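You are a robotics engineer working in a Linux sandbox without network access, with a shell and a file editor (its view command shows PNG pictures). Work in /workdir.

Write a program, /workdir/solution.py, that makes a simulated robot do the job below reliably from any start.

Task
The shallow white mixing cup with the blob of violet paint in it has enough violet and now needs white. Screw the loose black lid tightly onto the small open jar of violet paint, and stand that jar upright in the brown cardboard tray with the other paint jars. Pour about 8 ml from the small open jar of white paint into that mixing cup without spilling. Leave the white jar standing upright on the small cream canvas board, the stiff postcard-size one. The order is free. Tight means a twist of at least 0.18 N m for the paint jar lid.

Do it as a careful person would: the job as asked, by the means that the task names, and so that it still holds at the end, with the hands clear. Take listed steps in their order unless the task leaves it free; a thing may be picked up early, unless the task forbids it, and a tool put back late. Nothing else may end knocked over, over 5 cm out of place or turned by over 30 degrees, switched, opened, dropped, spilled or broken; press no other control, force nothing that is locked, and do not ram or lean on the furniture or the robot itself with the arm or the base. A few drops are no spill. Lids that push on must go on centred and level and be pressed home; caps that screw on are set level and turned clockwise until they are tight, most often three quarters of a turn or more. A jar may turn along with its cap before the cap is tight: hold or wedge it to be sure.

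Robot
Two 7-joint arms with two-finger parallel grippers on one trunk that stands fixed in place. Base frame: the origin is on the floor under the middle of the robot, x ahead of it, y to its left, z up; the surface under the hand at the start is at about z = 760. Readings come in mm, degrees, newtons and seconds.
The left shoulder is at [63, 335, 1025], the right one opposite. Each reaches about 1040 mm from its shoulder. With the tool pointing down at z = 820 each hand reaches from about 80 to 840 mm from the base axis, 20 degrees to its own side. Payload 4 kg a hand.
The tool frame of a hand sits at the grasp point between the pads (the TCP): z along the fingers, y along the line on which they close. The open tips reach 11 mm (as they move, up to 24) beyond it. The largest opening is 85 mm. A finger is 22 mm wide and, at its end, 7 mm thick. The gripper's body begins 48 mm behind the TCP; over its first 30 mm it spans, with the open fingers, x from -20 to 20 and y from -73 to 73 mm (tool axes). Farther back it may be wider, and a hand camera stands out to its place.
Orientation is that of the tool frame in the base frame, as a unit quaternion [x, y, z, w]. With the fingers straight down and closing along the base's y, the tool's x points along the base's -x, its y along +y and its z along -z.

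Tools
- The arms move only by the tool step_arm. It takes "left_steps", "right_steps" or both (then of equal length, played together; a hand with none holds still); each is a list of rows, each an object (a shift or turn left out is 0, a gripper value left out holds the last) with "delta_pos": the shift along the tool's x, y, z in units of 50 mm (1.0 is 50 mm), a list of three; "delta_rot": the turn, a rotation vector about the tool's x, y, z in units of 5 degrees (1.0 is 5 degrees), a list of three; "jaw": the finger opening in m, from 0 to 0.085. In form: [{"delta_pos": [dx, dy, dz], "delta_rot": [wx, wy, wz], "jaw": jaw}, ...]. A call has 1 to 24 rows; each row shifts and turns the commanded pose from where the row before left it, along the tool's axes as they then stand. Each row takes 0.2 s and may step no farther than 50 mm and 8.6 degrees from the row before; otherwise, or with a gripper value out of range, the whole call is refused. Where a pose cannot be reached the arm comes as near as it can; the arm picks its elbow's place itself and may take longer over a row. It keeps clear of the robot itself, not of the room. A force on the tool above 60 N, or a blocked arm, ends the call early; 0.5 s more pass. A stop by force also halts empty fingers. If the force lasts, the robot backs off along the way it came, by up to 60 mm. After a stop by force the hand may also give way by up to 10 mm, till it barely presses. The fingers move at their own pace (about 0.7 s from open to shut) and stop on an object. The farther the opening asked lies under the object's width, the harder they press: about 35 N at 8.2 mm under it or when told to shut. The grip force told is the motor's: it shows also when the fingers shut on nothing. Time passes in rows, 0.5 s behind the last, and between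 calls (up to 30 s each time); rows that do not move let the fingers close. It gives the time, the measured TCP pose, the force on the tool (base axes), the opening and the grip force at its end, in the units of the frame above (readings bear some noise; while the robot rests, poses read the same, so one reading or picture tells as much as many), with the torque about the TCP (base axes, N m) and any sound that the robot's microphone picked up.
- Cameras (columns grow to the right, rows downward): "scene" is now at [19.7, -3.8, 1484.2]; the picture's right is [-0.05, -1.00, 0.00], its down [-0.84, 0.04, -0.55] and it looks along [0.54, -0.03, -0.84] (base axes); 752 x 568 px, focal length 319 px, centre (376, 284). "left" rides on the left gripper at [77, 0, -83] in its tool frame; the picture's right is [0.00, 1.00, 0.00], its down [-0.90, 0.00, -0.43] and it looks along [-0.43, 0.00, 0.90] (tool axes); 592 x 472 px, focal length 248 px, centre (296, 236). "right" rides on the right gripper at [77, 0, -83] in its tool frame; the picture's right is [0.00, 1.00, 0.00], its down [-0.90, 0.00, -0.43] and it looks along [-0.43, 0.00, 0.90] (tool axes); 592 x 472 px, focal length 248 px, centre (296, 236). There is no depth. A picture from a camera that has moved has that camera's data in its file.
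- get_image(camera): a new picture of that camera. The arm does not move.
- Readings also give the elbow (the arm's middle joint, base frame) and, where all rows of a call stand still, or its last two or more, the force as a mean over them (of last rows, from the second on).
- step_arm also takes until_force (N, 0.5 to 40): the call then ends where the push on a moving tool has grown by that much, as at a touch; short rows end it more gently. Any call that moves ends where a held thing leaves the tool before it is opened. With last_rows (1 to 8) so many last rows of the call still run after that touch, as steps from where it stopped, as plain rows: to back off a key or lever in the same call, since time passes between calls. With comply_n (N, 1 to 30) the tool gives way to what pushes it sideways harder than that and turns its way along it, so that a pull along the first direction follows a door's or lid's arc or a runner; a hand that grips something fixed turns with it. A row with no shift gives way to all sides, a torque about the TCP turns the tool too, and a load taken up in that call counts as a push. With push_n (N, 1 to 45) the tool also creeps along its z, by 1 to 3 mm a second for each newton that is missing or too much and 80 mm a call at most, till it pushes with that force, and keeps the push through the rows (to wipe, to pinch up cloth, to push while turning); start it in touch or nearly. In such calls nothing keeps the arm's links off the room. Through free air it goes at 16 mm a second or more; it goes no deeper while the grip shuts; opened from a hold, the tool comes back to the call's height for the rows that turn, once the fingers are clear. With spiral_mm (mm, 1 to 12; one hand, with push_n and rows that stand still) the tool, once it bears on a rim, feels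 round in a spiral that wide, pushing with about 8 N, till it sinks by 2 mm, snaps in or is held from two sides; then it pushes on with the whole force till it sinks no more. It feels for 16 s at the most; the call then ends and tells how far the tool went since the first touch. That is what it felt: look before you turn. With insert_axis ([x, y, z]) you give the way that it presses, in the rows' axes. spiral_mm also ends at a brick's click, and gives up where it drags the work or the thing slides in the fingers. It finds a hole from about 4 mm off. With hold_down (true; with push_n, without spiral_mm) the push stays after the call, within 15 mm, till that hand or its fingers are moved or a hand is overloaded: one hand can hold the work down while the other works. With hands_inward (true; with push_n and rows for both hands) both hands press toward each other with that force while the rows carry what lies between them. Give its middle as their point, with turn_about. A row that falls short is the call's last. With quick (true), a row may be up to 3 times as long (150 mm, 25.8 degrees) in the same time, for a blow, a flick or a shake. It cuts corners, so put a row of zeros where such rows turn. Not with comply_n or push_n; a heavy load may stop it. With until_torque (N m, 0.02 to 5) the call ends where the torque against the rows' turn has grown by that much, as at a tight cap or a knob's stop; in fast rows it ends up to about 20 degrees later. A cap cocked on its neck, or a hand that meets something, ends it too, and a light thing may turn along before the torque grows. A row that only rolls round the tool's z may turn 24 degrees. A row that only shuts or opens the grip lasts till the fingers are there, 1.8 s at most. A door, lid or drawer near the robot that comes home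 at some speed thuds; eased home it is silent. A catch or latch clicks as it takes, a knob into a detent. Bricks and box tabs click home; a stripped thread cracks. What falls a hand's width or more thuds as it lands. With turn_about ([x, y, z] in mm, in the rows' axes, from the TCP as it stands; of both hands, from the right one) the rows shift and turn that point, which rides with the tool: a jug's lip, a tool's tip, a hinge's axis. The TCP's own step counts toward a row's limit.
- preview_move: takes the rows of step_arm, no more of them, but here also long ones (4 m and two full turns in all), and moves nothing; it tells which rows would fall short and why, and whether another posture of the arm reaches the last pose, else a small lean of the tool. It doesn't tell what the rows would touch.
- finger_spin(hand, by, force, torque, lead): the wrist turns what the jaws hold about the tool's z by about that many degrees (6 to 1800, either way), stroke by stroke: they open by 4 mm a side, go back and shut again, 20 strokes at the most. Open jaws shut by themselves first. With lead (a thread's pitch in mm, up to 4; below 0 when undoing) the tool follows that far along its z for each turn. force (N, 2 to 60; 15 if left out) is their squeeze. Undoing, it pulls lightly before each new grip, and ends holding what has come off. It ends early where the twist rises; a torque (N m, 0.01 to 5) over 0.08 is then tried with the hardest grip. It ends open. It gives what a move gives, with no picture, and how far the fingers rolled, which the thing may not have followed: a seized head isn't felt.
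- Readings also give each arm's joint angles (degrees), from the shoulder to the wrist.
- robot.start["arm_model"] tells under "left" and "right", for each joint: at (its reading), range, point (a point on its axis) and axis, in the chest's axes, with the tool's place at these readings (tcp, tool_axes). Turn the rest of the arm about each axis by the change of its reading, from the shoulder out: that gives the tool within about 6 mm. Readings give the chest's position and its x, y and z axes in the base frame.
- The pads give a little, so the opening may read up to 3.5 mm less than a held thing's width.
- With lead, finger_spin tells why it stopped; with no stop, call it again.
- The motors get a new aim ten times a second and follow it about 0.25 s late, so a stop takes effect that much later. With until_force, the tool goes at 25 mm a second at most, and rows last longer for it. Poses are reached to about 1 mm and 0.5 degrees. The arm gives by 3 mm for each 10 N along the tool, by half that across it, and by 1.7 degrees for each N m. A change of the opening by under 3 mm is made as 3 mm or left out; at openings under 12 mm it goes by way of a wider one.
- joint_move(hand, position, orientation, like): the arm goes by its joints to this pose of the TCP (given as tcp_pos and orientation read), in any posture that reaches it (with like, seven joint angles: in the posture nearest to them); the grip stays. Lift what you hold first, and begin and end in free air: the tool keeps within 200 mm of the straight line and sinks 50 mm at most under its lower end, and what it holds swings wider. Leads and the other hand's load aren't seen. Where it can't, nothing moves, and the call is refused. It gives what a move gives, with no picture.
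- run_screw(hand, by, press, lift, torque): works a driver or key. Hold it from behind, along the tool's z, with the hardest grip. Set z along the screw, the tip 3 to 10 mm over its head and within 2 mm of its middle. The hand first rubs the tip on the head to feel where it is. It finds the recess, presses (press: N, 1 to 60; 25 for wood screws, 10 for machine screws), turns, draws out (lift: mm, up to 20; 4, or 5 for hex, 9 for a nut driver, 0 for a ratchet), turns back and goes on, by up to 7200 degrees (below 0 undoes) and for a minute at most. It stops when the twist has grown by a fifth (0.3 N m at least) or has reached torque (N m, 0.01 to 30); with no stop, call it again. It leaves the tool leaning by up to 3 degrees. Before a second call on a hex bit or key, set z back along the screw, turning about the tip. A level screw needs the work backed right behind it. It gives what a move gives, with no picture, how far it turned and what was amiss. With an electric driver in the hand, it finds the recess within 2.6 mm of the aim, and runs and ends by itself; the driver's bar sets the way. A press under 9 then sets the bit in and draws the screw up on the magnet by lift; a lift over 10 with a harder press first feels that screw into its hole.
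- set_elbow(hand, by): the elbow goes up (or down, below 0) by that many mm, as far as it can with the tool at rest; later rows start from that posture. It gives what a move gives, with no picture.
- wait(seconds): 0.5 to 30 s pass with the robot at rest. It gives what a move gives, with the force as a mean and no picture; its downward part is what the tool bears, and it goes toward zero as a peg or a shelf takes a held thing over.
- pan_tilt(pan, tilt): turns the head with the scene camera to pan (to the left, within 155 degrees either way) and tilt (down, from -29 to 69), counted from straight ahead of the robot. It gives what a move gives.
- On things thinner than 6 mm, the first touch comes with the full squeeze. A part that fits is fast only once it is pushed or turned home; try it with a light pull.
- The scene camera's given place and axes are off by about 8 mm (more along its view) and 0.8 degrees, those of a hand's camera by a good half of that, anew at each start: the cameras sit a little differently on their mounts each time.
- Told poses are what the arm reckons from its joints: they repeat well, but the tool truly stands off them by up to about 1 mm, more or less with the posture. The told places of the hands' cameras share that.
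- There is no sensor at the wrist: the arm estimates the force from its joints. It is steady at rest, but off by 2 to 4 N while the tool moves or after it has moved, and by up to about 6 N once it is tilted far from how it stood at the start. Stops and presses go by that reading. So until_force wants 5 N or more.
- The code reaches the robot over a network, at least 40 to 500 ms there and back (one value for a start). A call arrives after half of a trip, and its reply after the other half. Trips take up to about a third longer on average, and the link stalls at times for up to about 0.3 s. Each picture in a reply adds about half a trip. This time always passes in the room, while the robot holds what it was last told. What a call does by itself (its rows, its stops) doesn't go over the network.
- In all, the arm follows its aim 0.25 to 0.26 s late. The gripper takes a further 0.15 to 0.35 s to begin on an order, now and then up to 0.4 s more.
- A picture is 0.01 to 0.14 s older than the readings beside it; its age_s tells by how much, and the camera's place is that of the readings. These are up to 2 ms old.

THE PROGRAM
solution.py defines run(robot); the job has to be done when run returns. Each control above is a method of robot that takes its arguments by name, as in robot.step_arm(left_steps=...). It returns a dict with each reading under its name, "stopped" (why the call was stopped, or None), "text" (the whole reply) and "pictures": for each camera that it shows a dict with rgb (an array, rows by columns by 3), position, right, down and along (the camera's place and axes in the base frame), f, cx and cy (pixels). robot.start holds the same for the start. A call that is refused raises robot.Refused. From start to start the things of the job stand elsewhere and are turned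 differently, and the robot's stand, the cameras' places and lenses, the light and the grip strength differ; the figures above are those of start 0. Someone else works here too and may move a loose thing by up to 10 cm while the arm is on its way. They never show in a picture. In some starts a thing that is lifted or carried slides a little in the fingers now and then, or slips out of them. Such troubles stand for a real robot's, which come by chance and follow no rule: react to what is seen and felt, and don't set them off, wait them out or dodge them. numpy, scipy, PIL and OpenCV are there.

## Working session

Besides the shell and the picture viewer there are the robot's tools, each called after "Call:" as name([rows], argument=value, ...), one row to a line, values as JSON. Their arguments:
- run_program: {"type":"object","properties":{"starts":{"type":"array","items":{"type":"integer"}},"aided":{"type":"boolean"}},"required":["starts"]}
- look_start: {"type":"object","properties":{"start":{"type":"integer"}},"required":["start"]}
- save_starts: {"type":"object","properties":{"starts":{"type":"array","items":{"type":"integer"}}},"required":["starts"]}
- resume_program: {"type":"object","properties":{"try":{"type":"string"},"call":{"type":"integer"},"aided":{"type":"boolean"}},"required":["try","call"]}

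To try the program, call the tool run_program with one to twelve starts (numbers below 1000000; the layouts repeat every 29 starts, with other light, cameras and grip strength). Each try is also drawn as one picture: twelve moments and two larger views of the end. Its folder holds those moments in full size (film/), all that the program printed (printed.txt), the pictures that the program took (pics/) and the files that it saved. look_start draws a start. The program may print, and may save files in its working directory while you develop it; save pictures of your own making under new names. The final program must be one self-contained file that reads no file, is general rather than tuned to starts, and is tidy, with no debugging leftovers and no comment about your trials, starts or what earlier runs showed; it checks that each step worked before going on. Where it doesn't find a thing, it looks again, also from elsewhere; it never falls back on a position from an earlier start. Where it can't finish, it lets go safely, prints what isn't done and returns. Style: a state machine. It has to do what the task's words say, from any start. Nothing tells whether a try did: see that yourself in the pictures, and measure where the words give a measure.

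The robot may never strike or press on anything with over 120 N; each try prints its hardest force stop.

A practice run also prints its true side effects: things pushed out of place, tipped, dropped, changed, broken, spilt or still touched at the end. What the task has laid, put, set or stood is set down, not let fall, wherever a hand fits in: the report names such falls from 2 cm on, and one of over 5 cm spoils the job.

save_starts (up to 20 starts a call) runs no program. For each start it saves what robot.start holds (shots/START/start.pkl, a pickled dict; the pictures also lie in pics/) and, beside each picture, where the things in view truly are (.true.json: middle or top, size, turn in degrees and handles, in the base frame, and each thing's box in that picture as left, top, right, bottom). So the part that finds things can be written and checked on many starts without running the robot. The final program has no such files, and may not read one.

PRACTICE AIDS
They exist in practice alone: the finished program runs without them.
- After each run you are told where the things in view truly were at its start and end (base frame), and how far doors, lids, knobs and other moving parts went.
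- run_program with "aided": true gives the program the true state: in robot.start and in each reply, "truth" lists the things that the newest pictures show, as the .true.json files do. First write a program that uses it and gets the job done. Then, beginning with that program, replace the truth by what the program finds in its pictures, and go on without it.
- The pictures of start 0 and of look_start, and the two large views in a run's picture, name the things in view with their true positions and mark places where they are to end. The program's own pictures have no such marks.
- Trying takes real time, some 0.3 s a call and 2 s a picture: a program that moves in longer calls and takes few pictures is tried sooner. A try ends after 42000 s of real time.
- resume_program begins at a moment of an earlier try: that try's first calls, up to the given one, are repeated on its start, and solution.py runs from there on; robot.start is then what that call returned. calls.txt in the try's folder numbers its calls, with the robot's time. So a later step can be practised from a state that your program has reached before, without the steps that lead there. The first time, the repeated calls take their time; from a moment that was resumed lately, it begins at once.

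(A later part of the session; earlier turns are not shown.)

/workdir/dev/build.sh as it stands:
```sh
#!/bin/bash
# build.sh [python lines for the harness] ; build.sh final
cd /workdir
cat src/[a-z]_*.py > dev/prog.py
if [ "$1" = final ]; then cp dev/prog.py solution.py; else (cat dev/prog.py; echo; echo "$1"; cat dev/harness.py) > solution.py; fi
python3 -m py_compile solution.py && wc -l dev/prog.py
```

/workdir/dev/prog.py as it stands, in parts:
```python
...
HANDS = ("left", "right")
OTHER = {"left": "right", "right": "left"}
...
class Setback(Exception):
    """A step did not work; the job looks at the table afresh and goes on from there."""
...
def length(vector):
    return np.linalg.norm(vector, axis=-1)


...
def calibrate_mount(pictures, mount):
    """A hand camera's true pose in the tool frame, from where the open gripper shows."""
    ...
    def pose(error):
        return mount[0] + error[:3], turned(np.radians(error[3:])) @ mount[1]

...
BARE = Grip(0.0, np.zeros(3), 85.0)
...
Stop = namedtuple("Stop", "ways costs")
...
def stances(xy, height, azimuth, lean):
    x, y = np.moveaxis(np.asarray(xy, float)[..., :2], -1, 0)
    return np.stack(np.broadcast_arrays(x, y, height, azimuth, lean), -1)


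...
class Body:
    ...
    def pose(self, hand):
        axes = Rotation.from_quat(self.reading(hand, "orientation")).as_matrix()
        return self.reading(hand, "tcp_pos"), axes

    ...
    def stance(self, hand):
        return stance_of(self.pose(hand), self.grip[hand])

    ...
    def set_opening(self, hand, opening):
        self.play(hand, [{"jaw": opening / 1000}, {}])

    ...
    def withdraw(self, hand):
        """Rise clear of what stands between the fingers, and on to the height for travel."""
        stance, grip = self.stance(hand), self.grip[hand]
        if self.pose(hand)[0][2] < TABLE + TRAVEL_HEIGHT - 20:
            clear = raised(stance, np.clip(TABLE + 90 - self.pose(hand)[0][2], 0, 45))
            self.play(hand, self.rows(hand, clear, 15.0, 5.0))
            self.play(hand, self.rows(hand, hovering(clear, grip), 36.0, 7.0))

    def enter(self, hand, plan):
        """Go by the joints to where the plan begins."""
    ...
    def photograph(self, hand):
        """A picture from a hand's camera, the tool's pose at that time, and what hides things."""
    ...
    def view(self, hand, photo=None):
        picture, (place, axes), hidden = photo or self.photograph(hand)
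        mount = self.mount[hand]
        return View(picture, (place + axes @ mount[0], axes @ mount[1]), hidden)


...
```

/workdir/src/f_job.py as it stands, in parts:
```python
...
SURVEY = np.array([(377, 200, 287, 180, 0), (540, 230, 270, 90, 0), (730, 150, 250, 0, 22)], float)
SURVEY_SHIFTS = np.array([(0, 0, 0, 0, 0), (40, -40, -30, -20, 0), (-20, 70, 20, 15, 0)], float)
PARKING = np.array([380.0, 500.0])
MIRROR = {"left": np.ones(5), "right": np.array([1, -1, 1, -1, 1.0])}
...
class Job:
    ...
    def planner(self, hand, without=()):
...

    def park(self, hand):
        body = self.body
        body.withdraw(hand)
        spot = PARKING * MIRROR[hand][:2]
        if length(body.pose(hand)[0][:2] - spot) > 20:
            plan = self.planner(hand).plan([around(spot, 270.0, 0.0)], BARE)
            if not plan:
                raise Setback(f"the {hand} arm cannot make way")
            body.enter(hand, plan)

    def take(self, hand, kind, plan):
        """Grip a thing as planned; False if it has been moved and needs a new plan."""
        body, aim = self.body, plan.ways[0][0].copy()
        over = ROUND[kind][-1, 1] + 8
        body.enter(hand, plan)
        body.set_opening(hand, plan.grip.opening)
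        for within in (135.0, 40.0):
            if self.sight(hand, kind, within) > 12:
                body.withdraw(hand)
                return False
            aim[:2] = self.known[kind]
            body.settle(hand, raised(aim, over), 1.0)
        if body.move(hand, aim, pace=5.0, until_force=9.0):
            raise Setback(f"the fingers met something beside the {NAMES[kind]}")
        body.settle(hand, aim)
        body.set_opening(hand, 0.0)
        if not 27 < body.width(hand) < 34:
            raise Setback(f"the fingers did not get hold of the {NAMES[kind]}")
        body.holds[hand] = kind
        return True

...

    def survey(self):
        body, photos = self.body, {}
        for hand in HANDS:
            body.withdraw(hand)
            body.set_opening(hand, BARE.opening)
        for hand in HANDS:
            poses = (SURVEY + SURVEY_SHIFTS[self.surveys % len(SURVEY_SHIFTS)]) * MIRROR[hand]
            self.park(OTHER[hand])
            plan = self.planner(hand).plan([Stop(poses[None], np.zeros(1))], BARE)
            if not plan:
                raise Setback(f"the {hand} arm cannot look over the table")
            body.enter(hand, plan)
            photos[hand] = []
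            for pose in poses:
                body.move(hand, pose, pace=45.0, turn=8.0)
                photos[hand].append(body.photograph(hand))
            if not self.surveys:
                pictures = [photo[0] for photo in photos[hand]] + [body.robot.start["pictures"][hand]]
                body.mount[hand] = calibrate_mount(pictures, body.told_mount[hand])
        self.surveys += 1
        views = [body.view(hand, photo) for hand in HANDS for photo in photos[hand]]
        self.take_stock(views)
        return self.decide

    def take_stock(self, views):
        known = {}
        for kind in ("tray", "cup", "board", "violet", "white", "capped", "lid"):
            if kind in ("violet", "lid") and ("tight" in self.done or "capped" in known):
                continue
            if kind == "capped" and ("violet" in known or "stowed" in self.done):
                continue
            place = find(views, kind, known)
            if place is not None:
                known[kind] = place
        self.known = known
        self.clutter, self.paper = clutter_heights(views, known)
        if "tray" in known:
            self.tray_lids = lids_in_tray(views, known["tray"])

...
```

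View /tmp/a.png

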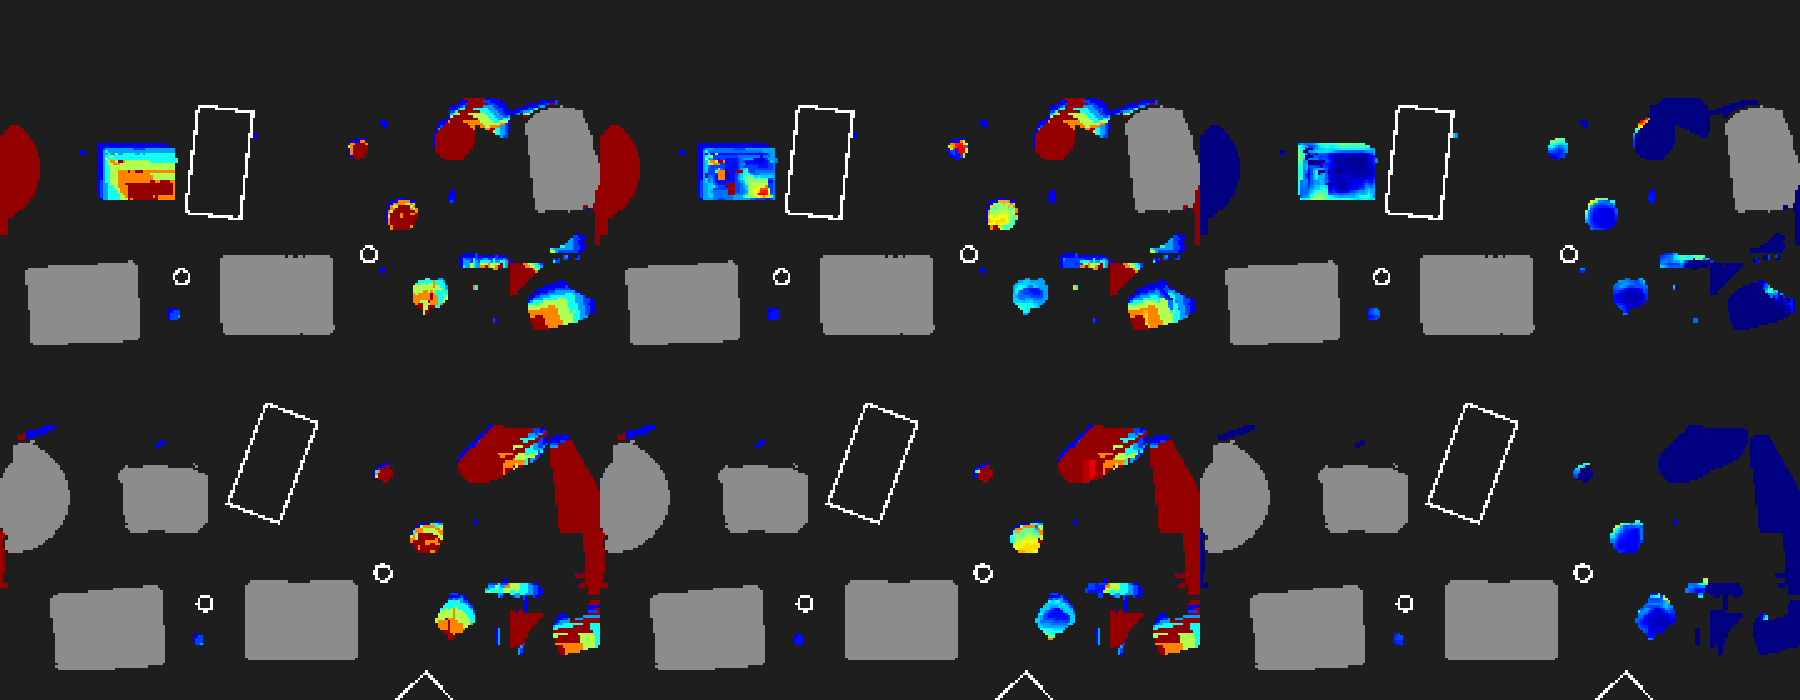

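View /tmp/b.png

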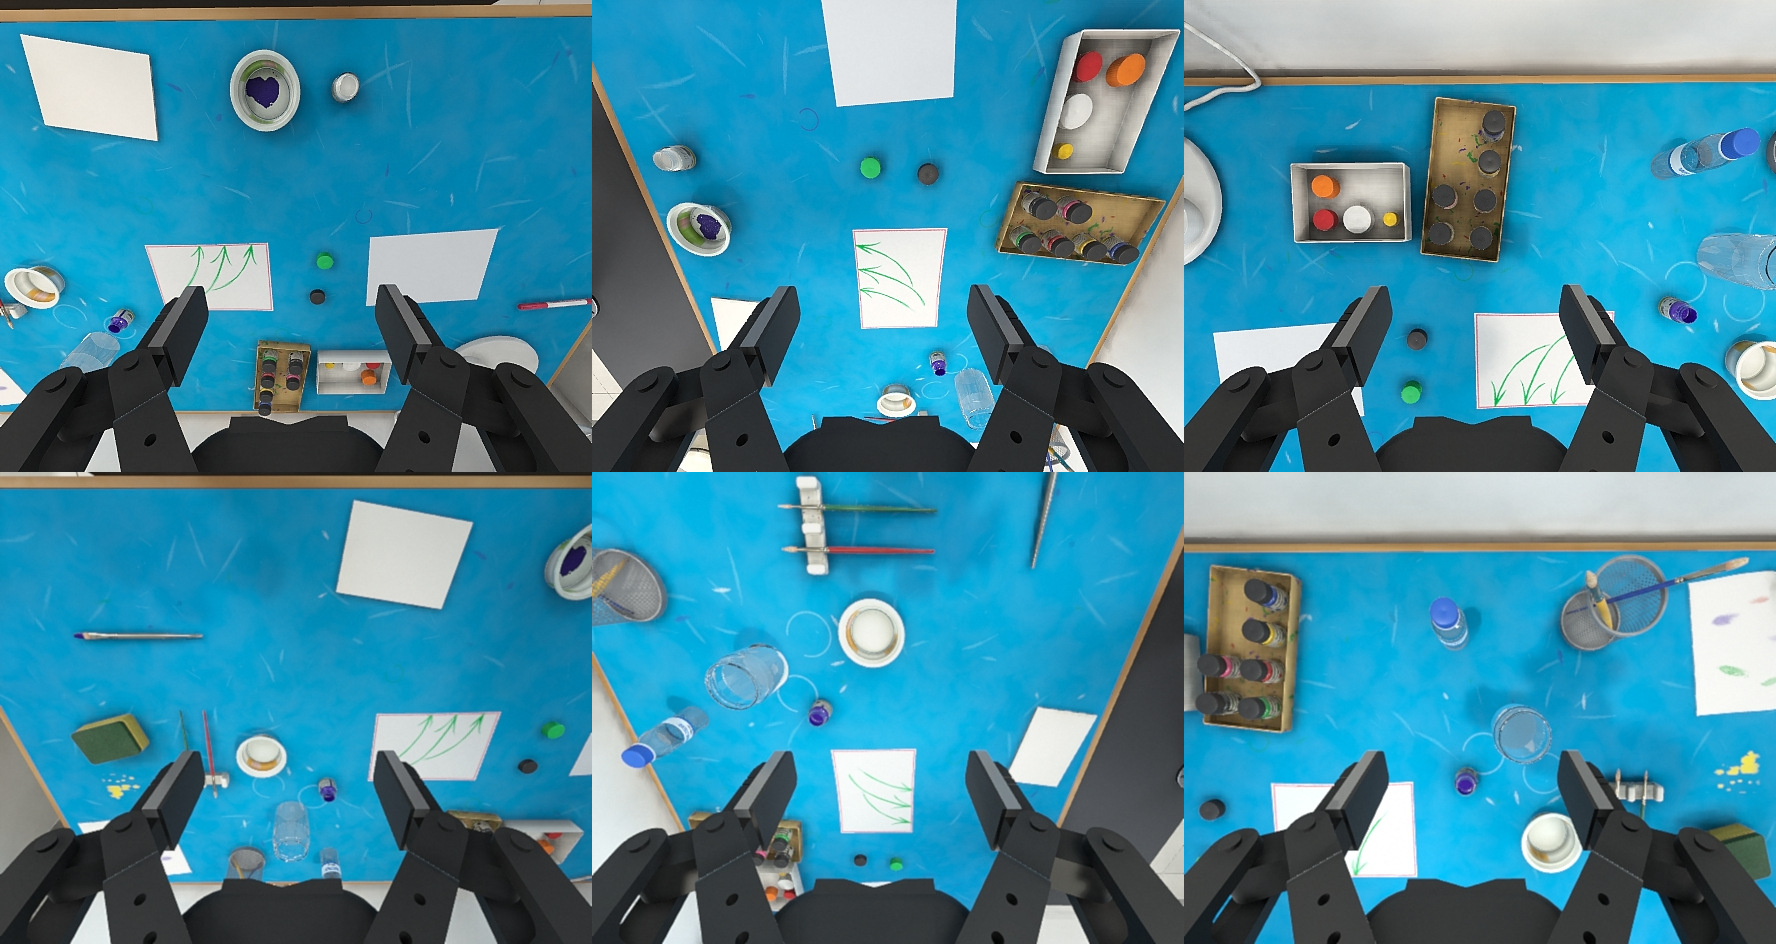

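```bash
cd /workdir && python3 - <<'E'
import re
s=open('src/f_job.py').read()
a=s.index("    def survey(self):"); b=s.index("    def take_stock")
s=s[:a]+'''    def survey(self):
        """Photograph the table with each hand in turn, from other places each time."""
        body, views = self.body, []
        for hand in HANDS:
            body.withdraw(hand)
            body.set_opening(hand, BARE.opening)
        for hand in HANDS:
            self.park(OTHER[hand])
            poses = (SURVEY + SURVEY_SHIFTS[self.surveys % len(SURVEY_SHIFTS)]) * MIRROR[hand]
            photos = [body.photograph(hand) for pose in poses if self.go_near(hand, pose, 15.0)]
            if not self.surveys:
                pictures = [body.robot.start["pictures"][hand]] + [photo[0] for photo in photos]
                body.mount[hand] = calibrate_mount(pictures, body.told_mount[hand])
            views += [body.view(hand, photo) for photo in photos]
        self.surveys += 1
        if not views:
            raise Setback("the arms cannot look over the table")
        self.take_stock(views)
        return self.decide

'''+s[b:]
a=s.index("    def park(self, hand):"); b=s.index("    def take(self")
s=s[:a]+'''    def go_near(self, hand, stance, leeway):
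        """Take the empty hand to a stance, give or take that azimuth; False if it can't go."""
        turns = np.arange(-leeway, leeway + 1, 15.0)
        ways = stance + np.outer(turns, (0, 0, 0, 1, 0))
        plan = self.planner(hand).plan([Stop(ways[:, None], abs(turns) / leeway)], BARE)
        if plan:
            self.body.enter(hand, plan)
        return bool(plan)

    def park(self, hand):
        """Take a hand out of the other one's way."""
        body, spot = self.body, PARKING * MIRROR[hand][:2]
        body.withdraw(hand)
        if length(body.pose(hand)[0][:2] - spot) > 20:
            self.go_near(hand, stances(spot, 270.0, body.stance(hand)[3], 0.0), 180.0)

'''+s[b:]
open('src/f_job.py','w').write(s)
E
dev/build.sh "_STOP_AFTER=('survey',)"
```

```text
1425 dev/prog.py
```

Call:
run_program(starts=[1,3,4,5,6,7,10,11,12,14,15,16], aided=true)

```text
start 1: the program ran to its end; ended at 55 s after 16 calls; force stops 0; side effects: none; picture: runs/010_start1/film.png
truly, at the start (base frame, mm): violet paint jar middle [654.0, 82.0, 779.0], turned 160.0 degrees; white paint jar middle [476.0, -131.0, 779.0], turned 73.0 degrees; mixing cup middle [482.0, 20.0, 775.0], turned 18.0 degrees; postcard-size canvas board middle [311.0, 11.0, 762.0], turned 138.0 degrees; bottle cap middle [570.0, 200.0, 766.0], turned -90.0 degrees; blank drawing sheet middle [595.0, 385.0, 760.0], its own corners [[514.0, 484.0, 760.0], [529.0, 275.0, 760.0], [676.0, 285.0, 760.0], [662.0, 495.0, 760.0]], 100% lying open; paint jar lid middle [650.0, 190.0, 765.0], turned -90.0 degrees; pen drawer middle [454.0, 380.0, 656.0], slid to 0.0 (shut 0.0, open 320.0); spare mixing cup middle [610.0, -305.0, 775.0], turned -50.0 degrees; grass painting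 middle [611.0, -1.0, 760.0], its own corners [[537.0, 103.0, 760.0], [540.0, -108.0, 760.0], [688.0, -105.0, 760.0], [687.0, 105.0, 760.0]], 100% lying open; paint jar lid middle [768.0, 102.0, 796.0], turned -21.0 degrees; paint jar lid middle [738.0, 57.0, 796.0], turned -25.0 degrees; black paint jar middle [768.0, 102.0, 781.0], turned -21.0 degrees; green paint jar middle [738.0, 57.0, 781.0], turned -25.0 degrees
truly, at the end (base frame, mm): violet paint jar middle [654.0, 82.0, 779.0], turned 160.0 degrees; paint tray top [816.0, 39.0, 761.0], turned -33.0 degrees; white paint jar middle [476.0, -131.0, 779.0], turned 73.0 degrees; mixing cup middle [482.0, 20.0, 775.0], turned 18.0 degrees; postcard-size canvas board middle [311.0, 11.0, 762.0], turned 138.0 degrees; water bottle cap middle [900.0, -170.0, 867.0], turned -90.0 degrees; water jar middle [770.0, -255.0, 804.0], turned -90.0 degrees; small water bottle middle [900.0, -170.0, 816.0], turned -90.0 degrees; paint jar lid middle [822.0, 3.0, 796.0], turned -13.0 degrees; paint jar lid middle [864.0, -25.0, 796.0], turned -38.0 degrees; paint jar lid middle [780.0, 30.0, 796.0], turned -47.0 degrees; yellow paint jar middle [822.0, 3.0, 781.0], turned -13.0 degrees; paint jar lid middle [738.0, 57.0, 796.0], turned -25.0 degrees; blue paint jar middle [864.0, -25.0, 781.0], turned -38.0 degrees; red paint jar middle [780.0, 30.0, 781.0], turned -47.0 degrees; thick round paintbrush middle [912.0, -341.0, 843.0], turned 87.0 degrees
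truly, parts that move: pen drawer slides from 0 (shut) to 320 (open) mm: 0 at the start, 0 to 0 on the way, 0 at the end; spare paint drawer slides from 0 (shut) to 320 (open) mm: 0 at the start, 0 to 0 on the way, 0 at the end
Not done: screwing the lid tight, standing the violet jar in the tray, pouring the white paint, standing the white jar on the board.

start 3: the program ran to its end; ended at 60 s after 16 calls; force stops 0; side effects: none; picture: runs/010_start3/film.png
truly, at the start (base frame, mm): violet paint jar middle [545.0, -82.0, 779.0], turned -94.0 degrees; paint tray top [848.0, 46.0, 761.0], turned -76.0 degrees; white paint jar middle [252.0, 295.0, 779.0], turned -12.0 degrees; mixing cup middle [286.0, -118.0, 775.0], turned -105.0 degrees; postcard-size canvas board middle [389.0, 85.0, 762.0], turned -110.0 degrees; spare mixing cup middle [610.0, -255.0, 775.0], turned -50.0 degrees; bottle cap middle [570.0, 250.0, 766.0], turned -90.0 degrees; grass painting middle [611.0, 49.0, 760.0], its own corners [[537.0, 153.0, 760.0], [540.0, -58.0, 760.0], [688.0, -55.0, 760.0], [687.0, 155.0, 760.0]], 100% lying open; round paintbrush middle [622.0, -350.0, 771.0], turned 0.0 degrees; wide flat paintbrush middle [410.0, -426.0, 764.0], turned -90.0 degrees; paint jar lid middle [650.0, 240.0, 765.0], turned -90.0 degrees; fine liner brush middle [620.0, -390.0, 770.0], turned 0.0 degrees; water jar middle [770.0, -205.0, 804.0], turned -90.0 degrees; brush rest middle [675.0, -370.0, 770.0], turned -90.0 degrees; blank drawing sheet middle [595.0, 435.0, 760.0], its own corners [[514.0, 534.0, 760.0], [529.0, 325.0, 760.0], [676.0, 335.0, 760.0], [662.0, 545.0, 760.0]], 100% lying open; spare paint drawer middle [453.0, -330.0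, 656.0], slid to 0.0 (shut 0.0, open 320.0)
truly, at the end (base frame, mm): violet paint jar middle [545.0, -82.0, 779.0], turned -94.0 degrees; paint tray top [848.0, 46.0, 761.0], turned -76.0 degrees; white paint jar middle [252.0, 295.0, 779.0], turned -12.0 degrees; mixing cup middle [286.0, -118.0, 775.0], turned -105.0 degrees; postcard-size canvas board middle [389.0, 85.0, 762.0], turned -110.0 degrees; water bottle cap middle [900.0, -120.0, 867.0], turned -90.0 degrees; water jar middle [770.0, -205.0, 804.0], turned -90.0 degrees; small water bottle middle [900.0, -120.0, 816.0], turned -90.0 degrees; paint jar lid middle [840.0, -34.0, 796.0], turned -81.0 degrees; thick round paintbrush middle [912.0, -291.0, 843.0], turned 87.0 degrees; blue paint jar middle [840.0, -34.0, 781.0], turned -81.0 degrees; spare mixing cup middle [610.0, -255.0, 775.0], turned -50.0 degrees; paint jar lid middle [828.0, 15.0, 796.0], turned -56.0 degrees; yellow paint jar middle [828.0, 15.0, 781.0], turned -56.0 degrees; paint jar lid middle [816.0, 63.0, 796.0], turned -90.0 degrees; narrow flat paintbrush middle [929.0, -327.0, 838.0], turned -91.0 degrees
truly, parts that move: spare paint drawer slides from 0 (shut) to 320 (open) mm: 0 at the start, 0 to 0 on the way, 0 at the end; pen drawer slides from 0 (shut) to 320 (open) mm: 0 at the start, 0 to 0 on the way, 0 at the end
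Not done: screwing the lid tight, standing the violet jar in the tray, pouring the white paint, standing the white jar on the board.

start 4: the program ran to its end; ended at 55 s after 16 calls; force stops 0; side effects: none; picture: runs/010_start4/film.png
truly, at the start (base frame, mm): violet paint jar middle [594.0, -3.0, 779.0], turned -78.0 degrees; paint tray top [923.0, 22.0, 761.0], turned 8.0 degrees; white paint jar middle [270.0, 160.0, 779.0], turned -116.0 degrees; mixing cup middle [373.0, 39.0, 775.0], turned -13.0 degrees; postcard-size canvas board middle [352.0, -97.0, 762.0], turned 89.0 degrees; grass painting middle [611.0, -51.0, 760.0], its own corners [[537.0, 53.0, 760.0], [540.0, -158.0, 760.0], [688.0, -155.0, 760.0], [687.0, 55.0, 760.0]], 100% lying open; spare mixing cup middle [610.0, -355.0, 775.0], turned -50.0 degrees; bottle cap middle [570.0, 150.0, 766.0], turned -90.0 degrees; water jar middle [770.0, -305.0, 804.0], turned -90.0 degrees; round paintbrush middle [622.0, -450.0, 771.0], turned 0.0 degrees; paint jar lid middle [650.0, 140.0, 765.0], turned -90.0 degrees; water bottle cap middle [900.0, -220.0, 867.0], turned -90.0 degrees; blank drawing sheet middle [595.0, 335.0, 760.0], its own corners [[514.0, 434.0, 760.0], [529.0, 225.0, 760.0], [676.0, 235.0, 760.0], [662.0, 445.0, 760.0]], 100% lying open; fine liner brush middle [620.0, -490.0, 770.0], turned 0.0 degrees; brush rest middle [675.0, -470.0, 770.0], turned -90.0 degrees; paint jar lid middle [852.0, -15.0, 796.0], turned 16.0 degrees
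truly, at the end (base frame, mm): violet paint jar middle [594.0, -3.0, 779.0], turned -78.0 degrees; paint tray top [923.0, 22.0, 761.0], turned 8.0 degrees; white paint jar middle [270.0, 160.0, 779.0], turned -116.0 degrees; mixing cup middle [373.0, 39.0, 775.0], turned -13.0 degrees; postcard-size canvas board middle [352.0, -97.0, 762.0], turned 89.0 degrees; water bottle cap middle [900.0, -220.0, 867.0], turned -90.0 degrees; water jar middle [770.0, -305.0, 804.0], turned -90.0 degrees; small water bottle middle [900.0, -220.0, 816.0], turned -90.0 degrees; paint jar lid middle [852.0, -15.0, 796.0], turned 16.0 degrees; grass painting middle [611.0, -51.0, 760.0], its own corners [[537.0, 53.0, 760.0], [540.0, -158.0, 760.0], [688.0, -155.0, 760.0], [687.0, 55.0, 760.0]], 100% lying open; green paint jar middle [852.0, -15.0, 781.0], turned 16.0 degrees; paint jar lid middle [845.0, 38.0, 796.0], turned 20.0 degrees; paint jar lid middle [902.0, -8.0, 796.0], turned -6.0 degrees; black paint jar middle [845.0, 38.0, 781.0], turned 20.0 degrees; red paint jar middle [902.0, -8.0, 781.0], turned -6.0 degrees; paint jar lid middle [895.0, 45.0, 796.0], turned -14.0 degrees
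truly, parts that move: spare paint drawer slides from 0 (shut) to 320 (open) mm: 0 at the start, 0 to 0 on the way, 0 at the end; pen drawer slides from 0 (shut) to 320 (open) mm: 0 at the start, 0 to 0 on the way, 0 at the end
Not done: screwing the lid tight, standing the violet jar in the tray, pouring the white paint, standing the white jar on the board.

start 5: the program ran to its end; ended at 56 s after 16 calls; force stops 0; side effects: none; picture: runs/010_start5/film.png
truly, at the start (base frame, mm): violet paint jar middle [499.0, -175.0, 779.0], turned 90.0 degrees; paint tray top [783.0, 56.0, 761.0], turned -90.0 degrees; white paint jar middle [279.0, 186.0, 779.0], turned 108.0 degrees; mixing cup middle [416.0, 71.0, 775.0], turned 171.0 degrees; postcard-size canvas board middle [295.0, -213.0, 762.0], turned 154.0 degrees; bottle cap middle [520.0, 200.0, 766.0], turned -90.0 degrees; paint jar lid middle [600.0, 190.0, 765.0], turned -90.0 degrees; blank drawing sheet middle [545.0, 385.0, 760.0], its own corners [[464.0, 485.0, 760.0], [479.0, 275.0, 760.0], [626.0, 285.0, 760.0], [611.0, 495.0, 760.0]], 100% lying open; grass painting middle [561.0, 0.0, 760.0], its own corners [[487.0, 103.0, 760.0], [490.0, -108.0, 760.0], [638.0, -104.0, 760.0], [637.0, 105.0, 760.0]], 100% lying open; paint jar lid middle [756.0, 131.0, 796.0], turned -82.0 degrees; spare mixing cup middle [560.0, -305.0, 775.0], turned -50.0 degrees; wide bottle cap middle [778.0, 268.0, 768.0], turned -50.0 degrees; green paint jar middle [756.0, 131.0, 781.0], turned -82.0 degrees; small bottle cap middle [778.0, 221.0, 769.0], turned -10.0 degrees; bottle cap middle [778.0, 315.0, 768.0], turned -90.0 degrees; paint jar lid middle [756.0, 81.0, 796.0], turned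 -104.0 degrees
truly, at the end (base frame, mm): violet paint jar middle [499.0, -175.0, 779.0], turned 90.0 degrees; paint tray top [783.0, 56.0, 761.0], turned -90.0 degrees; white paint jar middle [279.0, 186.0, 779.0], turned 108.0 degrees; mixing cup middle [416.0, 71.0, 775.0], turned 171.0 degrees; postcard-size canvas board middle [295.0, -213.0, 762.0], turned 154.0 degrees; water bottle cap middle [850.0, -170.0, 867.0], turned -90.0 degrees; small water bottle middle [850.0, -170.0, 816.0], turned -90.0 degrees; water jar middle [720.0, -255.0, 804.0], turned -90.0 degrees; paint jar lid middle [756.0, -19.0, 796.0], turned -95.0 degrees; blue paint jar middle [756.0, -19.0, 781.0], turned -95.0 degrees; thick round paintbrush middle [862.0, -341.0, 843.0], turned 87.0 degrees; paint jar lid middle [756.0, 31.0, 796.0], turned -70.0 degrees; yellow paint jar middle [756.0, 31.0, 781.0], turned -70.0 degrees; paint jar lid middle [756.0, 81.0, 796.0], turned -104.0 degrees; narrow flat paintbrush middle [879.0, -377.0, 838.0], turned -91.0 degrees; paint jar lid middle [810.0, 81.0, 796.0], turned -112.0 degrees
truly, parts that move: desk fan vanes turns from 0 (shut) to 180 (open) degrees: 0 at the start, 0 to 0 on the way, 0 at the end
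Not done: screwing the lid tight, standing the violet jar in the tray, pouring the white paint, standing the white jar on the board.

start 6: the program ran to its end; ended at 57 s after 16 calls; force stops 0; side effects: none; picture: runs/010_start6/film.png
truly, at the start (base frame, mm): violet paint jar middle [456.0, 106.0, 779.0], turned -175.0 degrees; paint tray top [845.0, -57.0, 761.0], turned -38.0 degrees; white paint jar middle [424.0, 185.0, 779.0], turned 7.0 degrees; mixing cup middle [268.0, -96.0, 775.0], turned -17.0 degrees; postcard-size canvas board middle [389.0, -293.0, 762.0], turned -6.0 degrees; bottle cap middle [520.0, 150.0, 766.0], turned -90.0 degrees; grass painting middle [561.0, -50.0, 760.0], its own corners [[487.0, 53.0, 760.0], [490.0, -158.0, 760.0], [638.0, -154.0, 760.0], [637.0, 55.0, 760.0]], 100% lying open; paint jar lid middle [600.0, 140.0, 765.0], turned -90.0 degrees; spare mixing cup middle [560.0, -355.0, 775.0], turned -50.0 degrees; blank drawing sheet middle [545.0, 335.0, 760.0], its own corners [[464.0, 435.0, 760.0], [479.0, 225.0, 760.0], [626.0, 235.0, 760.0], [611.0, 445.0, 760.0]], 100% lying open; water jar middle [720.0, -305.0, 804.0], turned -90.0 degrees; round paintbrush middle [572.0, -450.0, 771.0], turned 0.0 degrees; paint jar lid middle [769.0, -32.0, 796.0], turned -30.0 degrees
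truly, at the end (base frame, mm): violet paint jar middle [456.0, 106.0, 779.0], turned -175.0 degrees; paint tray top [845.0, -57.0, 761.0], turned -38.0 degrees; white paint jar middle [424.0, 185.0, 779.0], turned 7.0 degrees; mixing cup middle [268.0, -96.0, 775.0], turned -17.0 degrees; postcard-size canvas board middle [389.0, -293.0, 762.0], turned -6.0 degrees; water bottle cap middle [850.0, -220.0, 867.0], turned -90.0 degrees; paint jar lid middle [809.0, -63.0, 796.0], turned -52.0 degrees; small water bottle middle [850.0, -220.0, 816.0], turned -90.0 degrees; paint jar lid middle [769.0, -32.0, 796.0], turned -30.0 degrees; paint jar lid middle [848.0, -94.0, 796.0], turned -18.0 degrees; red paint jar middle [809.0, -63.0, 781.0], turned -52.0 degrees; green paint jar middle [769.0, -32.0, 781.0], turned -30.0 degrees; paint jar lid middle [887.0, -125.0, 796.0], turned -43.0 degrees; water jar middle [720.0, -305.0, 804.0], turned -90.0 degrees; yellow paint jar middle [848.0, -94.0, 781.0], turned -18.0 degrees; paint jar lid middle [842.0, -20.0, 796.0], turned -60.0 degrees
truly, parts that move: desk fan vanes turns from 0 (shut) to 180 (open) degrees: 0 at the start, 0 to 0 on the way, 0 at the end
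Not done: screwing the lid tight, standing the violet jar in the tray, pouring the white paint, standing the white jar on the board.

start 7: the program ran to its end; ended at 57 s after 16 calls; force stops 0; side effects: none; picture: runs/010_start7/film.png
truly, at the start (base frame, mm): violet paint jar middle [485.0, -162.0, 779.0], turned 114.0 degrees; paint tray top [810.0, 42.0, 761.0], turned -87.0 degrees; white paint jar middle [345.0, 96.0, 779.0], turned -73.0 degrees; mixing cup middle [309.0, -57.0, 775.0], turned -145.0 degrees; postcard-size canvas board middle [322.0, -244.0, 762.0], turned 72.0 degrees; bottle cap middle [520.0, 200.0, 766.0], turned -90.0 degrees; paint jar lid middle [600.0, 190.0, 765.0], turned -90.0 degrees; spare mixing cup middle [560.0, -305.0, 775.0], turned -50.0 degrees; grass painting middle [561.0, 0.0, 760.0], its own corners [[487.0, 103.0, 760.0], [490.0, -108.0, 760.0], [638.0, -104.0, 760.0], [637.0, 105.0, 760.0]], 100% lying open; blank drawing sheet middle [545.0, 385.0, 760.0], its own corners [[464.0, 485.0, 760.0], [479.0, 275.0, 760.0], [626.0, 285.0, 760.0], [611.0, 495.0, 760.0]], 100% lying open; water jar middle [720.0, -255.0, 804.0], turned -90.0 degrees; round paintbrush middle [572.0, -400.0, 771.0], turned 0.0 degrees
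truly, at the end (base frame, mm): violet paint jar middle [485.0, -162.0, 779.0], turned 114.0 degrees; paint tray top [810.0, 42.0, 761.0], turned -87.0 degrees; white paint jar middle [345.0, 96.0, 779.0], turned -73.0 degrees; mixing cup middle [309.0, -57.0, 775.0], turned -145.0 degrees; postcard-size canvas board middle [322.0, -244.0, 762.0], turned 72.0 degrees; water bottle cap middle [850.0, -170.0, 867.0], turned -90.0 degrees; small water bottle middle [850.0, -170.0, 816.0], turned -90.0 degrees; water jar middle [720.0, -255.0, 804.0], turned -90.0 degrees; paint jar lid middle [787.0, -34.0, 796.0], turned -92.0 degrees; blue paint jar middle [787.0, -34.0, 781.0], turned -92.0 degrees; paint jar lid middle [784.0, 16.0, 796.0], turned -67.0 degrees; thick round paintbrush middle [862.0, -341.0, 843.0], turned 87.0 degrees; yellow paint jar middle [784.0, 16.0, 781.0], turned -67.0 degrees; paint jar lid middle [782.0, 66.0, 796.0], turned -101.0 degrees; red paint jar middle [782.0, 66.0, 781.0], turned -101.0 degrees; narrow flat paintbrush middle [879.0, -377.0, 838.0], turned -91.0 degrees
truly, parts that move: desk fan vanes turns from 0 (shut) to 180 (open) degrees: 0 at the start, 0 to 0 on the way, 0 at the end
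Not done: screwing the lid tight, standing the violet jar in the tray, pouring the white paint, standing the white jar on the board.

start 10: the program ran to its end; ended at 54 s after 16 calls; force stops 0; side effects: none; picture: runs/010_start10/film.png
truly, at the start (base frame, mm): violet paint jar middle [596.0, 4.0, 779.0], turned 17.0 degrees; paint tray top [895.0, 47.0, 761.0], turned 84.0 degrees; white paint jar middle [366.0, 223.0, 779.0], turned -4.0 degrees; mixing cup middle [401.0, 8.0, 775.0], turned 135.0 degrees; postcard-size canvas board middle [300.0, -287.0, 762.0], turned 98.0 degrees; bottle cap middle [570.0, 250.0, 766.0], turned -90.0 degrees; paint jar lid middle [650.0, 240.0, 765.0], turned -90.0 degrees; blank drawing sheet middle [595.0, 435.0, 760.0], its own corners [[514.0, 534.0, 760.0], [529.0, 325.0, 760.0], [676.0, 335.0, 760.0], [662.0, 545.0, 760.0]], 100% lying open; spare mixing cup middle [610.0, -255.0, 775.0], turned -50.0 degrees; grass painting middle [611.0, 49.0, 760.0], its own corners [[537.0, 153.0, 760.0], [540.0, -58.0, 760.0], [688.0, -55.0, 760.0], [687.0, 155.0, 760.0]], 100% lying open; pen drawer middle [454.0, 430.0, 656.0], slid to 0.0 (shut 0.0, open 320.0); round paintbrush middle [622.0, -350.0, 771.0], turned 0.0 degrees
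truly, at the end (base frame, mm): violet paint jar middle [596.0, 4.0, 779.0], turned 17.0 degrees; paint tray top [895.0, 47.0, 761.0], turned 84.0 degrees; white paint jar middle [366.0, 223.0, 779.0], turned -4.0 degrees; mixing cup middle [401.0, 8.0, 775.0], turned 135.0 degrees; postcard-size canvas board middle [300.0, -287.0, 762.0], turned 98.0 degrees; water bottle cap middle [900.0, -120.0, 867.0], turned -90.0 degrees; water jar middle [770.0, -205.0, 804.0], turned -90.0 degrees; small water bottle middle [900.0, -120.0, 816.0], turned -90.0 degrees; paint jar lid middle [860.0, -25.0, 796.0], turned 96.0 degrees; thick round paintbrush middle [912.0, -291.0, 843.0], turned 87.0 degrees; spare mixing cup middle [610.0, -255.0, 775.0], turned -50.0 degrees; black paint jar middle [860.0, -25.0, 781.0], turned 96.0 degrees; paint jar lid middle [914.0, -31.0, 796.0], turned 92.0 degrees; paint jar lid middle [866.0, 25.0, 796.0], turned 62.0 degrees; narrow flat paintbrush middle [929.0, -327.0, 838.0], turned -91.0 degrees; green paint jar middle [914.0, -31.0, 781.0], turned 92.0 degrees
truly, parts that move: pen drawer slides from 0 (shut) to 320 (open) mm: 0 at the start, 0 to 0 on the way, 0 at the end; spare paint drawer slides from 0 (shut) to 320 (open) mm: 0 at the start, 0 to 0 on the way, 0 at the end
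Not done: screwing the lid tight, standing the violet jar in the tray, pouring the white paint, standing the white jar on the board.

start 11: the program ran to its end; ended at 55 s after 16 calls; force stops 0; side effects: none; picture: runs/010_start11/film.png
truly, at the start (base frame, mm): violet paint jar middle [698.0, 141.0, 779.0], turned -158.0 degrees; paint tray top [924.0, 59.0, 761.0], turned -132.0 degrees; white paint jar middle [469.0, 325.0, 779.0], turned -18.0 degrees; mixing cup middle [278.0, -106.0, 775.0], turned 150.0 degrees; postcard-size canvas board middle [296.0, -234.0, 762.0], turned -177.0 degrees; bottle cap middle [570.0, 200.0, 766.0], turned -90.0 degrees; spare mixing cup middle [610.0, -305.0, 775.0], turned -50.0 degrees; blank drawing sheet middle [595.0, 385.0, 760.0], its own corners [[514.0, 484.0, 760.0], [529.0, 275.0, 760.0], [676.0, 285.0, 760.0], [662.0, 495.0, 760.0]], 100% lying open; paint jar lid middle [650.0, 190.0, 765.0], turned -90.0 degrees; round paintbrush middle [622.0, -400.0, 771.0], turned 0.0 degrees; water jar middle [770.0, -255.0, 804.0], turned -90.0 degrees; grass painting middle [611.0, -1.0, 760.0], its own corners [[537.0, 103.0, 760.0], [540.0, -108.0, 760.0], [688.0, -105.0, 760.0], [687.0, 105.0, 760.0]], 100% lying open; fine liner brush middle [620.0, -440.0, 770.0], turned 0.0 degrees; brush rest middle [675.0, -420.0, 770.0], turned -90.0 degrees; wide flat paintbrush middle [410.0, -476.0, 764.0], turned -90.0 degrees; pen drawer middle [454.0, 380.0, 656.0], slid to 0.0 (shut 0.0, open 320.0)
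truly, at the end (base frame, mm): violet paint jar middle [698.0, 141.0, 779.0], turned -158.0 degrees; paint tray top [924.0, 59.0, 761.0], turned -132.0 degrees; white paint jar middle [469.0, 325.0, 779.0], turned -18.0 degrees; mixing cup middle [278.0, -106.0, 775.0], turned 150.0 degrees; postcard-size canvas board middle [296.0, -234.0, 762.0], turned -177.0 degrees; water bottle cap middle [900.0, -170.0, 867.0], turned -90.0 degrees; water jar middle [770.0, -255.0, 804.0], turned -90.0 degrees; small water bottle middle [900.0, -170.0, 816.0], turned -90.0 degrees; paint jar lid middle [854.0, 21.0, 796.0], turned -137.0 degrees; thick round paintbrush middle [912.0, -341.0, 843.0], turned 87.0 degrees; spare mixing cup middle [610.0, -305.0, 775.0], turned -50.0 degrees; grass painting middle [611.0, -1.0, 760.0], its own corners [[537.0, 103.0, 760.0], [540.0, -108.0, 760.0], [688.0, -105.0, 760.0], [687.0, 105.0, 760.0]], 100% lying open; blue paint jar middle [854.0, 21.0, 781.0], turned -137.0 degrees; paint jar lid middle [887.0, 58.0, 796.0], turned -112.0 degrees; narrow flat paintbrush middle [929.0, -377.0, 838.0], turned -91.0 degrees; yellow paint jar middle [887.0, 58.0, 781.0], turned -112.0 degrees
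truly, parts that move: pen drawer slides from 0 (shut) to 320 (open) mm: 0 at the start, 0 to 0 on the way, 0 at the end; spare paint drawer slides from 0 (shut) to 320 (open) mm: 0 at the start, 0 to 0 on the way, 0 at the end
Not done: screwing the lid tight, standing the violet jar in the tray, pouring the white paint, standing the white jar on the board.

start 12: the program ran to its end; ended at 56 s after 16 calls; force stops 0; side effects: none; picture: runs/010_start12/film.png
truly, at the start (base frame, mm): violet paint jar middle [648.0, -114.0, 779.0], turned -57.0 degrees; paint tray top [871.0, -7.0, 761.0], turned 29.0 degrees; white paint jar middle [412.0, 50.0, 779.0], turned -169.0 degrees; mixing cup middle [430.0, 212.0, 775.0], turned -15.0 degrees; postcard-size canvas board middle [255.0, -186.0, 762.0], turned 52.0 degrees; bottle cap middle [520.0, 200.0, 766.0], turned -90.0 degrees; spare mixing cup middle [560.0, -305.0, 775.0], turned -50.0 degrees; paint jar lid middle [600.0, 190.0, 765.0], turned -90.0 degrees; round paintbrush middle [572.0, -400.0, 771.0], turned 0.0 degrees; grass painting middle [561.0, 0.0, 760.0], its own corners [[487.0, 103.0, 760.0], [490.0, -108.0, 760.0], [638.0, -104.0, 760.0], [637.0, 105.0, 760.0]], 100% lying open; blank drawing sheet middle [545.0, 385.0, 760.0], its own corners [[464.0, 485.0, 760.0], [479.0, 275.0, 760.0], [626.0, 285.0, 760.0], [611.0, 495.0, 760.0]], 100% lying open; fine liner brush middle [571.0, -440.0, 770.0], turned 0.0 degrees; water jar middle [720.0, -255.0, 804.0], turned -90.0 degrees; wide flat paintbrush middle [360.0, -476.0, 764.0], turned -90.0 degrees; brush rest middle [625.0, -420.0, 770.0], turned -90.0 degrees
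truly, at the end (base frame, mm): violet paint jar middle [648.0, -114.0, 779.0], turned -57.0 degrees; paint tray top [871.0, -7.0, 761.0], turned 29.0 degrees; white paint jar middle [412.0, 50.0, 779.0], turned -169.0 degrees; mixing cup middle [430.0, 212.0, 775.0], turned -15.0 degrees; postcard-size canvas board middle [255.0, -186.0, 762.0], turned 52.0 degrees; water bottle cap middle [850.0, -170.0, 867.0], turned -90.0 degrees; small water bottle middle [850.0, -170.0, 816.0], turned -90.0 degrees; water jar middle [720.0, -255.0, 804.0], turned -90.0 degrees; paint jar lid middle [818.0, -67.0, 796.0], turned 37.0 degrees; paint jar lid middle [792.0, -20.0, 796.0], turned 41.0 degrees; green paint jar middle [818.0, -67.0, 781.0], turned 37.0 degrees; paint jar lid middle [862.0, -43.0, 796.0], turned 15.0 degrees; black paint jar middle [792.0, -20.0, 781.0], turned 41.0 degrees; thick round paintbrush middle [862.0, -341.0, 843.0], turned 87.0 degrees; paint jar lid middle [836.0, 4.0, 796.0], turned 7.0 degrees; red paint jar middle [862.0, -43.0, 781.0], turned 15.0 degrees
truly, parts that move: desk fan vanes turns from 0 (shut) to 180 (open) degrees: 0 at the start, 0 to 0 on the way, 0 at the end
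Not done: screwing the lid tight, standing the violet jar in the tray, pouring the white paint, standing the white jar on the board.

start 14: the program ran to its end; ended at 54 s after 16 calls; force stops 0; side effects: none; picture: runs/010_start14/film.png
truly, at the start (base frame, mm): violet paint jar middle [494.0, 83.0, 779.0], turned -120.0 degrees; white paint jar middle [461.0, -65.0, 779.0], turned -36.0 degrees; mixing cup middle [271.0, 143.0, 775.0], turned -176.0 degrees; postcard-size canvas board middle [342.0, -167.0, 762.0], turned 21.0 degrees; bottle cap middle [520.0, 200.0, 766.0], turned -90.0 degrees; paint jar lid middle [600.0, 190.0, 765.0], turned -90.0 degrees; spare mixing cup middle [560.0, -305.0, 775.0], turned -50.0 degrees; blank drawing sheet middle [545.0, 385.0, 760.0], its own corners [[464.0, 484.0, 760.0], [479.0, 275.0, 760.0], [626.0, 285.0, 760.0], [612.0, 495.0, 760.0]], 100% lying open; round paintbrush middle [572.0, -400.0, 771.0], turned 0.0 degrees; water jar middle [720.0, -255.0, 804.0], turned -90.0 degrees; grass painting middle [561.0, -1.0, 760.0], its own corners [[487.0, 103.0, 760.0], [490.0, -108.0, 760.0], [638.0, -105.0, 760.0], [637.0, 105.0, 760.0]], 100% lying open; fine liner brush middle [570.0, -440.0, 770.0], turned 0.0 degrees; brush rest middle [625.0, -420.0, 770.0], turned -90.0 degrees; small bottle cap middle [778.0, 221.0, 769.0], turned -10.0 degrees; wide bottle cap middle [778.0, 268.0, 768.0], turned -50.0 degrees; bottle cap middle [778.0, 315.0, 768.0], turned -90.0 degrees
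truly, at the end (base frame, mm): violet paint jar middle [494.0, 83.0, 779.0], turned -120.0 degrees; paint tray top [871.0, -12.0, 761.0], turned -120.0 degrees; white paint jar middle [461.0, -65.0, 779.0], turned -36.0 degrees; mixing cup middle [271.0, 143.0, 775.0], turned -176.0 degrees; postcard-size canvas board middle [342.0, -167.0, 762.0], turned 21.0 degrees; water bottle cap middle [850.0, -170.0, 867.0], turned -90.0 degrees; small water bottle middle [850.0, -170.0, 816.0], turned -90.0 degrees; water jar middle [720.0, -255.0, 804.0], turned -90.0 degrees; paint jar lid middle [810.0, -63.0, 796.0], turned -125.0 degrees; blue paint jar middle [810.0, -63.0, 781.0], turned -125.0 degrees; paint jar lid middle [835.0, -20.0, 796.0], turned -100.0 degrees; thick round paintbrush middle [862.0, -341.0, 843.0], turned 87.0 degrees; yellow paint jar middle [835.0, -20.0, 781.0], turned -100.0 degrees; paint jar lid middle [860.0, 23.0, 796.0], turned -134.0 degrees; paint jar lid middle [907.0, -4.0, 796.0], turned -142.0 degrees; paint tray middle [871.0, -12.0, 769.0], turned -120.0 degrees
truly, parts that move: desk fan vanes turns from 0 (shut) to 180 (open) degrees: 0 at the start, 0 to 0 on the way, 0 at the end
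Not done: screwing the lid tight, standing the violet jar in the tray, pouring the white paint, standing the white jar on the board.

start 15: the program ran to its end; ended at 67 s after 16 calls; force stops 0; side effects: none; picture: runs/010_start15/film.png
truly, at the start (base frame, mm): violet paint jar middle [686.0, -167.0, 779.0], turned 107.0 degrees; paint tray top [810.0, 64.0, 761.0], turned -166.0 degrees; white paint jar middle [443.0, 159.0, 779.0], turned 32.0 degrees; mixing cup middle [438.0, -267.0, 775.0], turned -175.0 degrees; postcard-size canvas board middle [241.0, -41.0, 762.0], turned -161.0 degrees; bottle cap middle [520.0, 200.0, 766.0], turned -90.0 degrees; wide flat paintbrush middle [360.0, -476.0, 764.0], turned -90.0 degrees; paint jar lid middle [600.0, 190.0, 765.0], turned -90.0 degrees; grass painting middle [561.0, -1.0, 760.0], its own corners [[487.0, 103.0, 760.0], [490.0, -108.0, 760.0], [638.0, -105.0, 760.0], [637.0, 105.0, 760.0]], 100% lying open; sponge middle [530.0, -560.0, 776.0]; blank drawing sheet middle [545.0, 385.0, 760.0], its own corners [[464.0, 484.0, 760.0], [479.0, 275.0, 760.0], [626.0, 285.0, 760.0], [612.0, 495.0, 760.0]], 100% lying open; paint jar lid middle [731.0, 71.0, 796.0], turned -171.0 degrees; blue paint jar middle [731.0, 71.0, 781.0], turned -171.0 degrees; fine liner brush middle [570.0, -440.0, 770.0], turned 0.0 degrees; paint jar lid middle [779.0, 84.0, 796.0], turned -146.0 degrees; round paintbrush middle [572.0, -400.0, 771.0], turned 0.0 degrees
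truly, at the end (base frame, mm): violet paint jar middle [686.0, -167.0, 779.0], turned 107.0 degrees; paint tray top [810.0, 64.0, 761.0], turned -166.0 degrees; white paint jar middle [443.0, 159.0, 779.0], turned 32.0 degrees; mixing cup middle [438.0, -267.0, 775.0], turned -175.0 degrees; postcard-size canvas board middle [241.0, -41.0, 762.0], turned -161.0 degrees; water bottle cap middle [850.0, -170.0, 867.0], turned -90.0 degrees; small water bottle middle [850.0, -170.0, 816.0], turned -90.0 degrees; water jar middle [720.0, -255.0, 804.0], turned -90.0 degrees; thick round paintbrush middle [862.0, -341.0, 843.0], turned 87.0 degrees; paint jar lid middle [731.0, 71.0, 796.0], turned -171.0 degrees; paint jar lid middle [841.0, 44.0, 796.0], turned 172.0 degrees; paint jar lid middle [779.0, 84.0, 796.0], turned -146.0 degrees; blue paint jar middle [731.0, 71.0, 781.0], turned -171.0 degrees; narrow flat paintbrush middle [879.0, -377.0, 838.0], turned -91.0 degrees; pink paint jar middle [841.0, 44.0, 781.0], turned 172.0 degrees; brush pot middle [870.0, -360.0, 809.0], turned -90.0 degrees
truly, parts that move: desk fan vanes turns from 0 (shut) to 180 (open) degrees: 0 at the start, 0 to 0 on the way, 0 at the end
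Not done: screwing the lid tight, standing the violet jar in the tray, pouring the white paint, standing the white jar on the board.

start 16: the program ran to its end; ended at 57 s after 16 calls; force stops 0; side effects: none; picture: runs/010_start16/film.png
truly, at the start (base frame, mm): violet paint jar middle [519.0, -169.0, 779.0], turned 145.0 degrees; paint tray top [859.0, -94.0, 761.0], turned -163.0 degrees; white paint jar middle [264.0, 149.0, 779.0], turned -166.0 degrees; mixing cup middle [245.0, 11.0, 775.0], turned 49.0 degrees; postcard-size canvas board middle [281.0, -324.0, 762.0], turned 77.0 degrees; bottle cap middle [520.0, 150.0, 766.0], turned -90.0 degrees; paint jar lid middle [600.0, 140.0, 765.0], turned -90.0 degrees; spare mixing cup middle [560.0, -355.0, 775.0], turned -50.0 degrees; blank drawing sheet middle [545.0, 335.0, 760.0], its own corners [[464.0, 434.0, 760.0], [479.0, 225.0, 760.0], [626.0, 235.0, 760.0], [612.0, 445.0, 760.0]], 100% lying open; round paintbrush middle [572.0, -450.0, 771.0], turned 0.0 degrees; water jar middle [720.0, -305.0, 804.0], turned -90.0 degrees; fine liner brush middle [570.0, -490.0, 770.0], turned 0.0 degrees; grass painting middle [561.0, -51.0, 760.0], its own corners [[487.0, 53.0, 760.0], [490.0, -158.0, 760.0], [638.0, -155.0, 760.0], [637.0, 55.0, 760.0]], 100% lying open; brush rest middle [625.0, -470.0, 770.0], turned -90.0 degrees; small bottle cap middle [778.0, 171.0, 769.0], turned -10.0 degrees; wide bottle cap middle [778.0, 218.0, 768.0], turned -50.0 degrees
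truly, at the end (base frame, mm): violet paint jar middle [519.0, -169.0, 779.0], turned 145.0 degrees; paint tray top [859.0, -94.0, 761.0], turned -163.0 degrees; white paint jar middle [264.0, 149.0, 779.0], turned -166.0 degrees; mixing cup middle [245.0, 11.0, 775.0], turned 49.0 degrees; postcard-size canvas board middle [281.0, -324.0, 762.0], turned 77.0 degrees; water bottle cap middle [850.0, -220.0, 867.0], turned -90.0 degrees; paint jar lid middle [779.0, -91.0, 796.0], turned -168.0 degrees; paint jar lid middle [827.0, -76.0, 796.0], turned -143.0 degrees; small water bottle middle [850.0, -220.0, 816.0], turned -90.0 degrees; blue paint jar middle [779.0, -91.0, 781.0], turned -168.0 degrees; yellow paint jar middle [827.0, -76.0, 781.0], turned -143.0 degrees; water jar middle [720.0, -305.0, 804.0], turned -90.0 degrees; paint jar lid middle [891.0, -113.0, 796.0], turned 175.0 degrees; paint jar lid middle [875.0, -61.0, 796.0], turned -177.0 degrees; paint tray middle [859.0, -94.0, 769.0], turned -163.0 degrees; pink paint jar middle [891.0, -113.0, 781.0], turned 175.0 degrees
truly, parts that move: desk fan vanes turns from 0 (shut) to 180 (open) degrees: 0 at the start, 0 to 0 on the way, 0 at the end
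Not done: screwing the lid tight, standing the violet jar in the tray, pouring the white paint, standing the white jar on the board.
```

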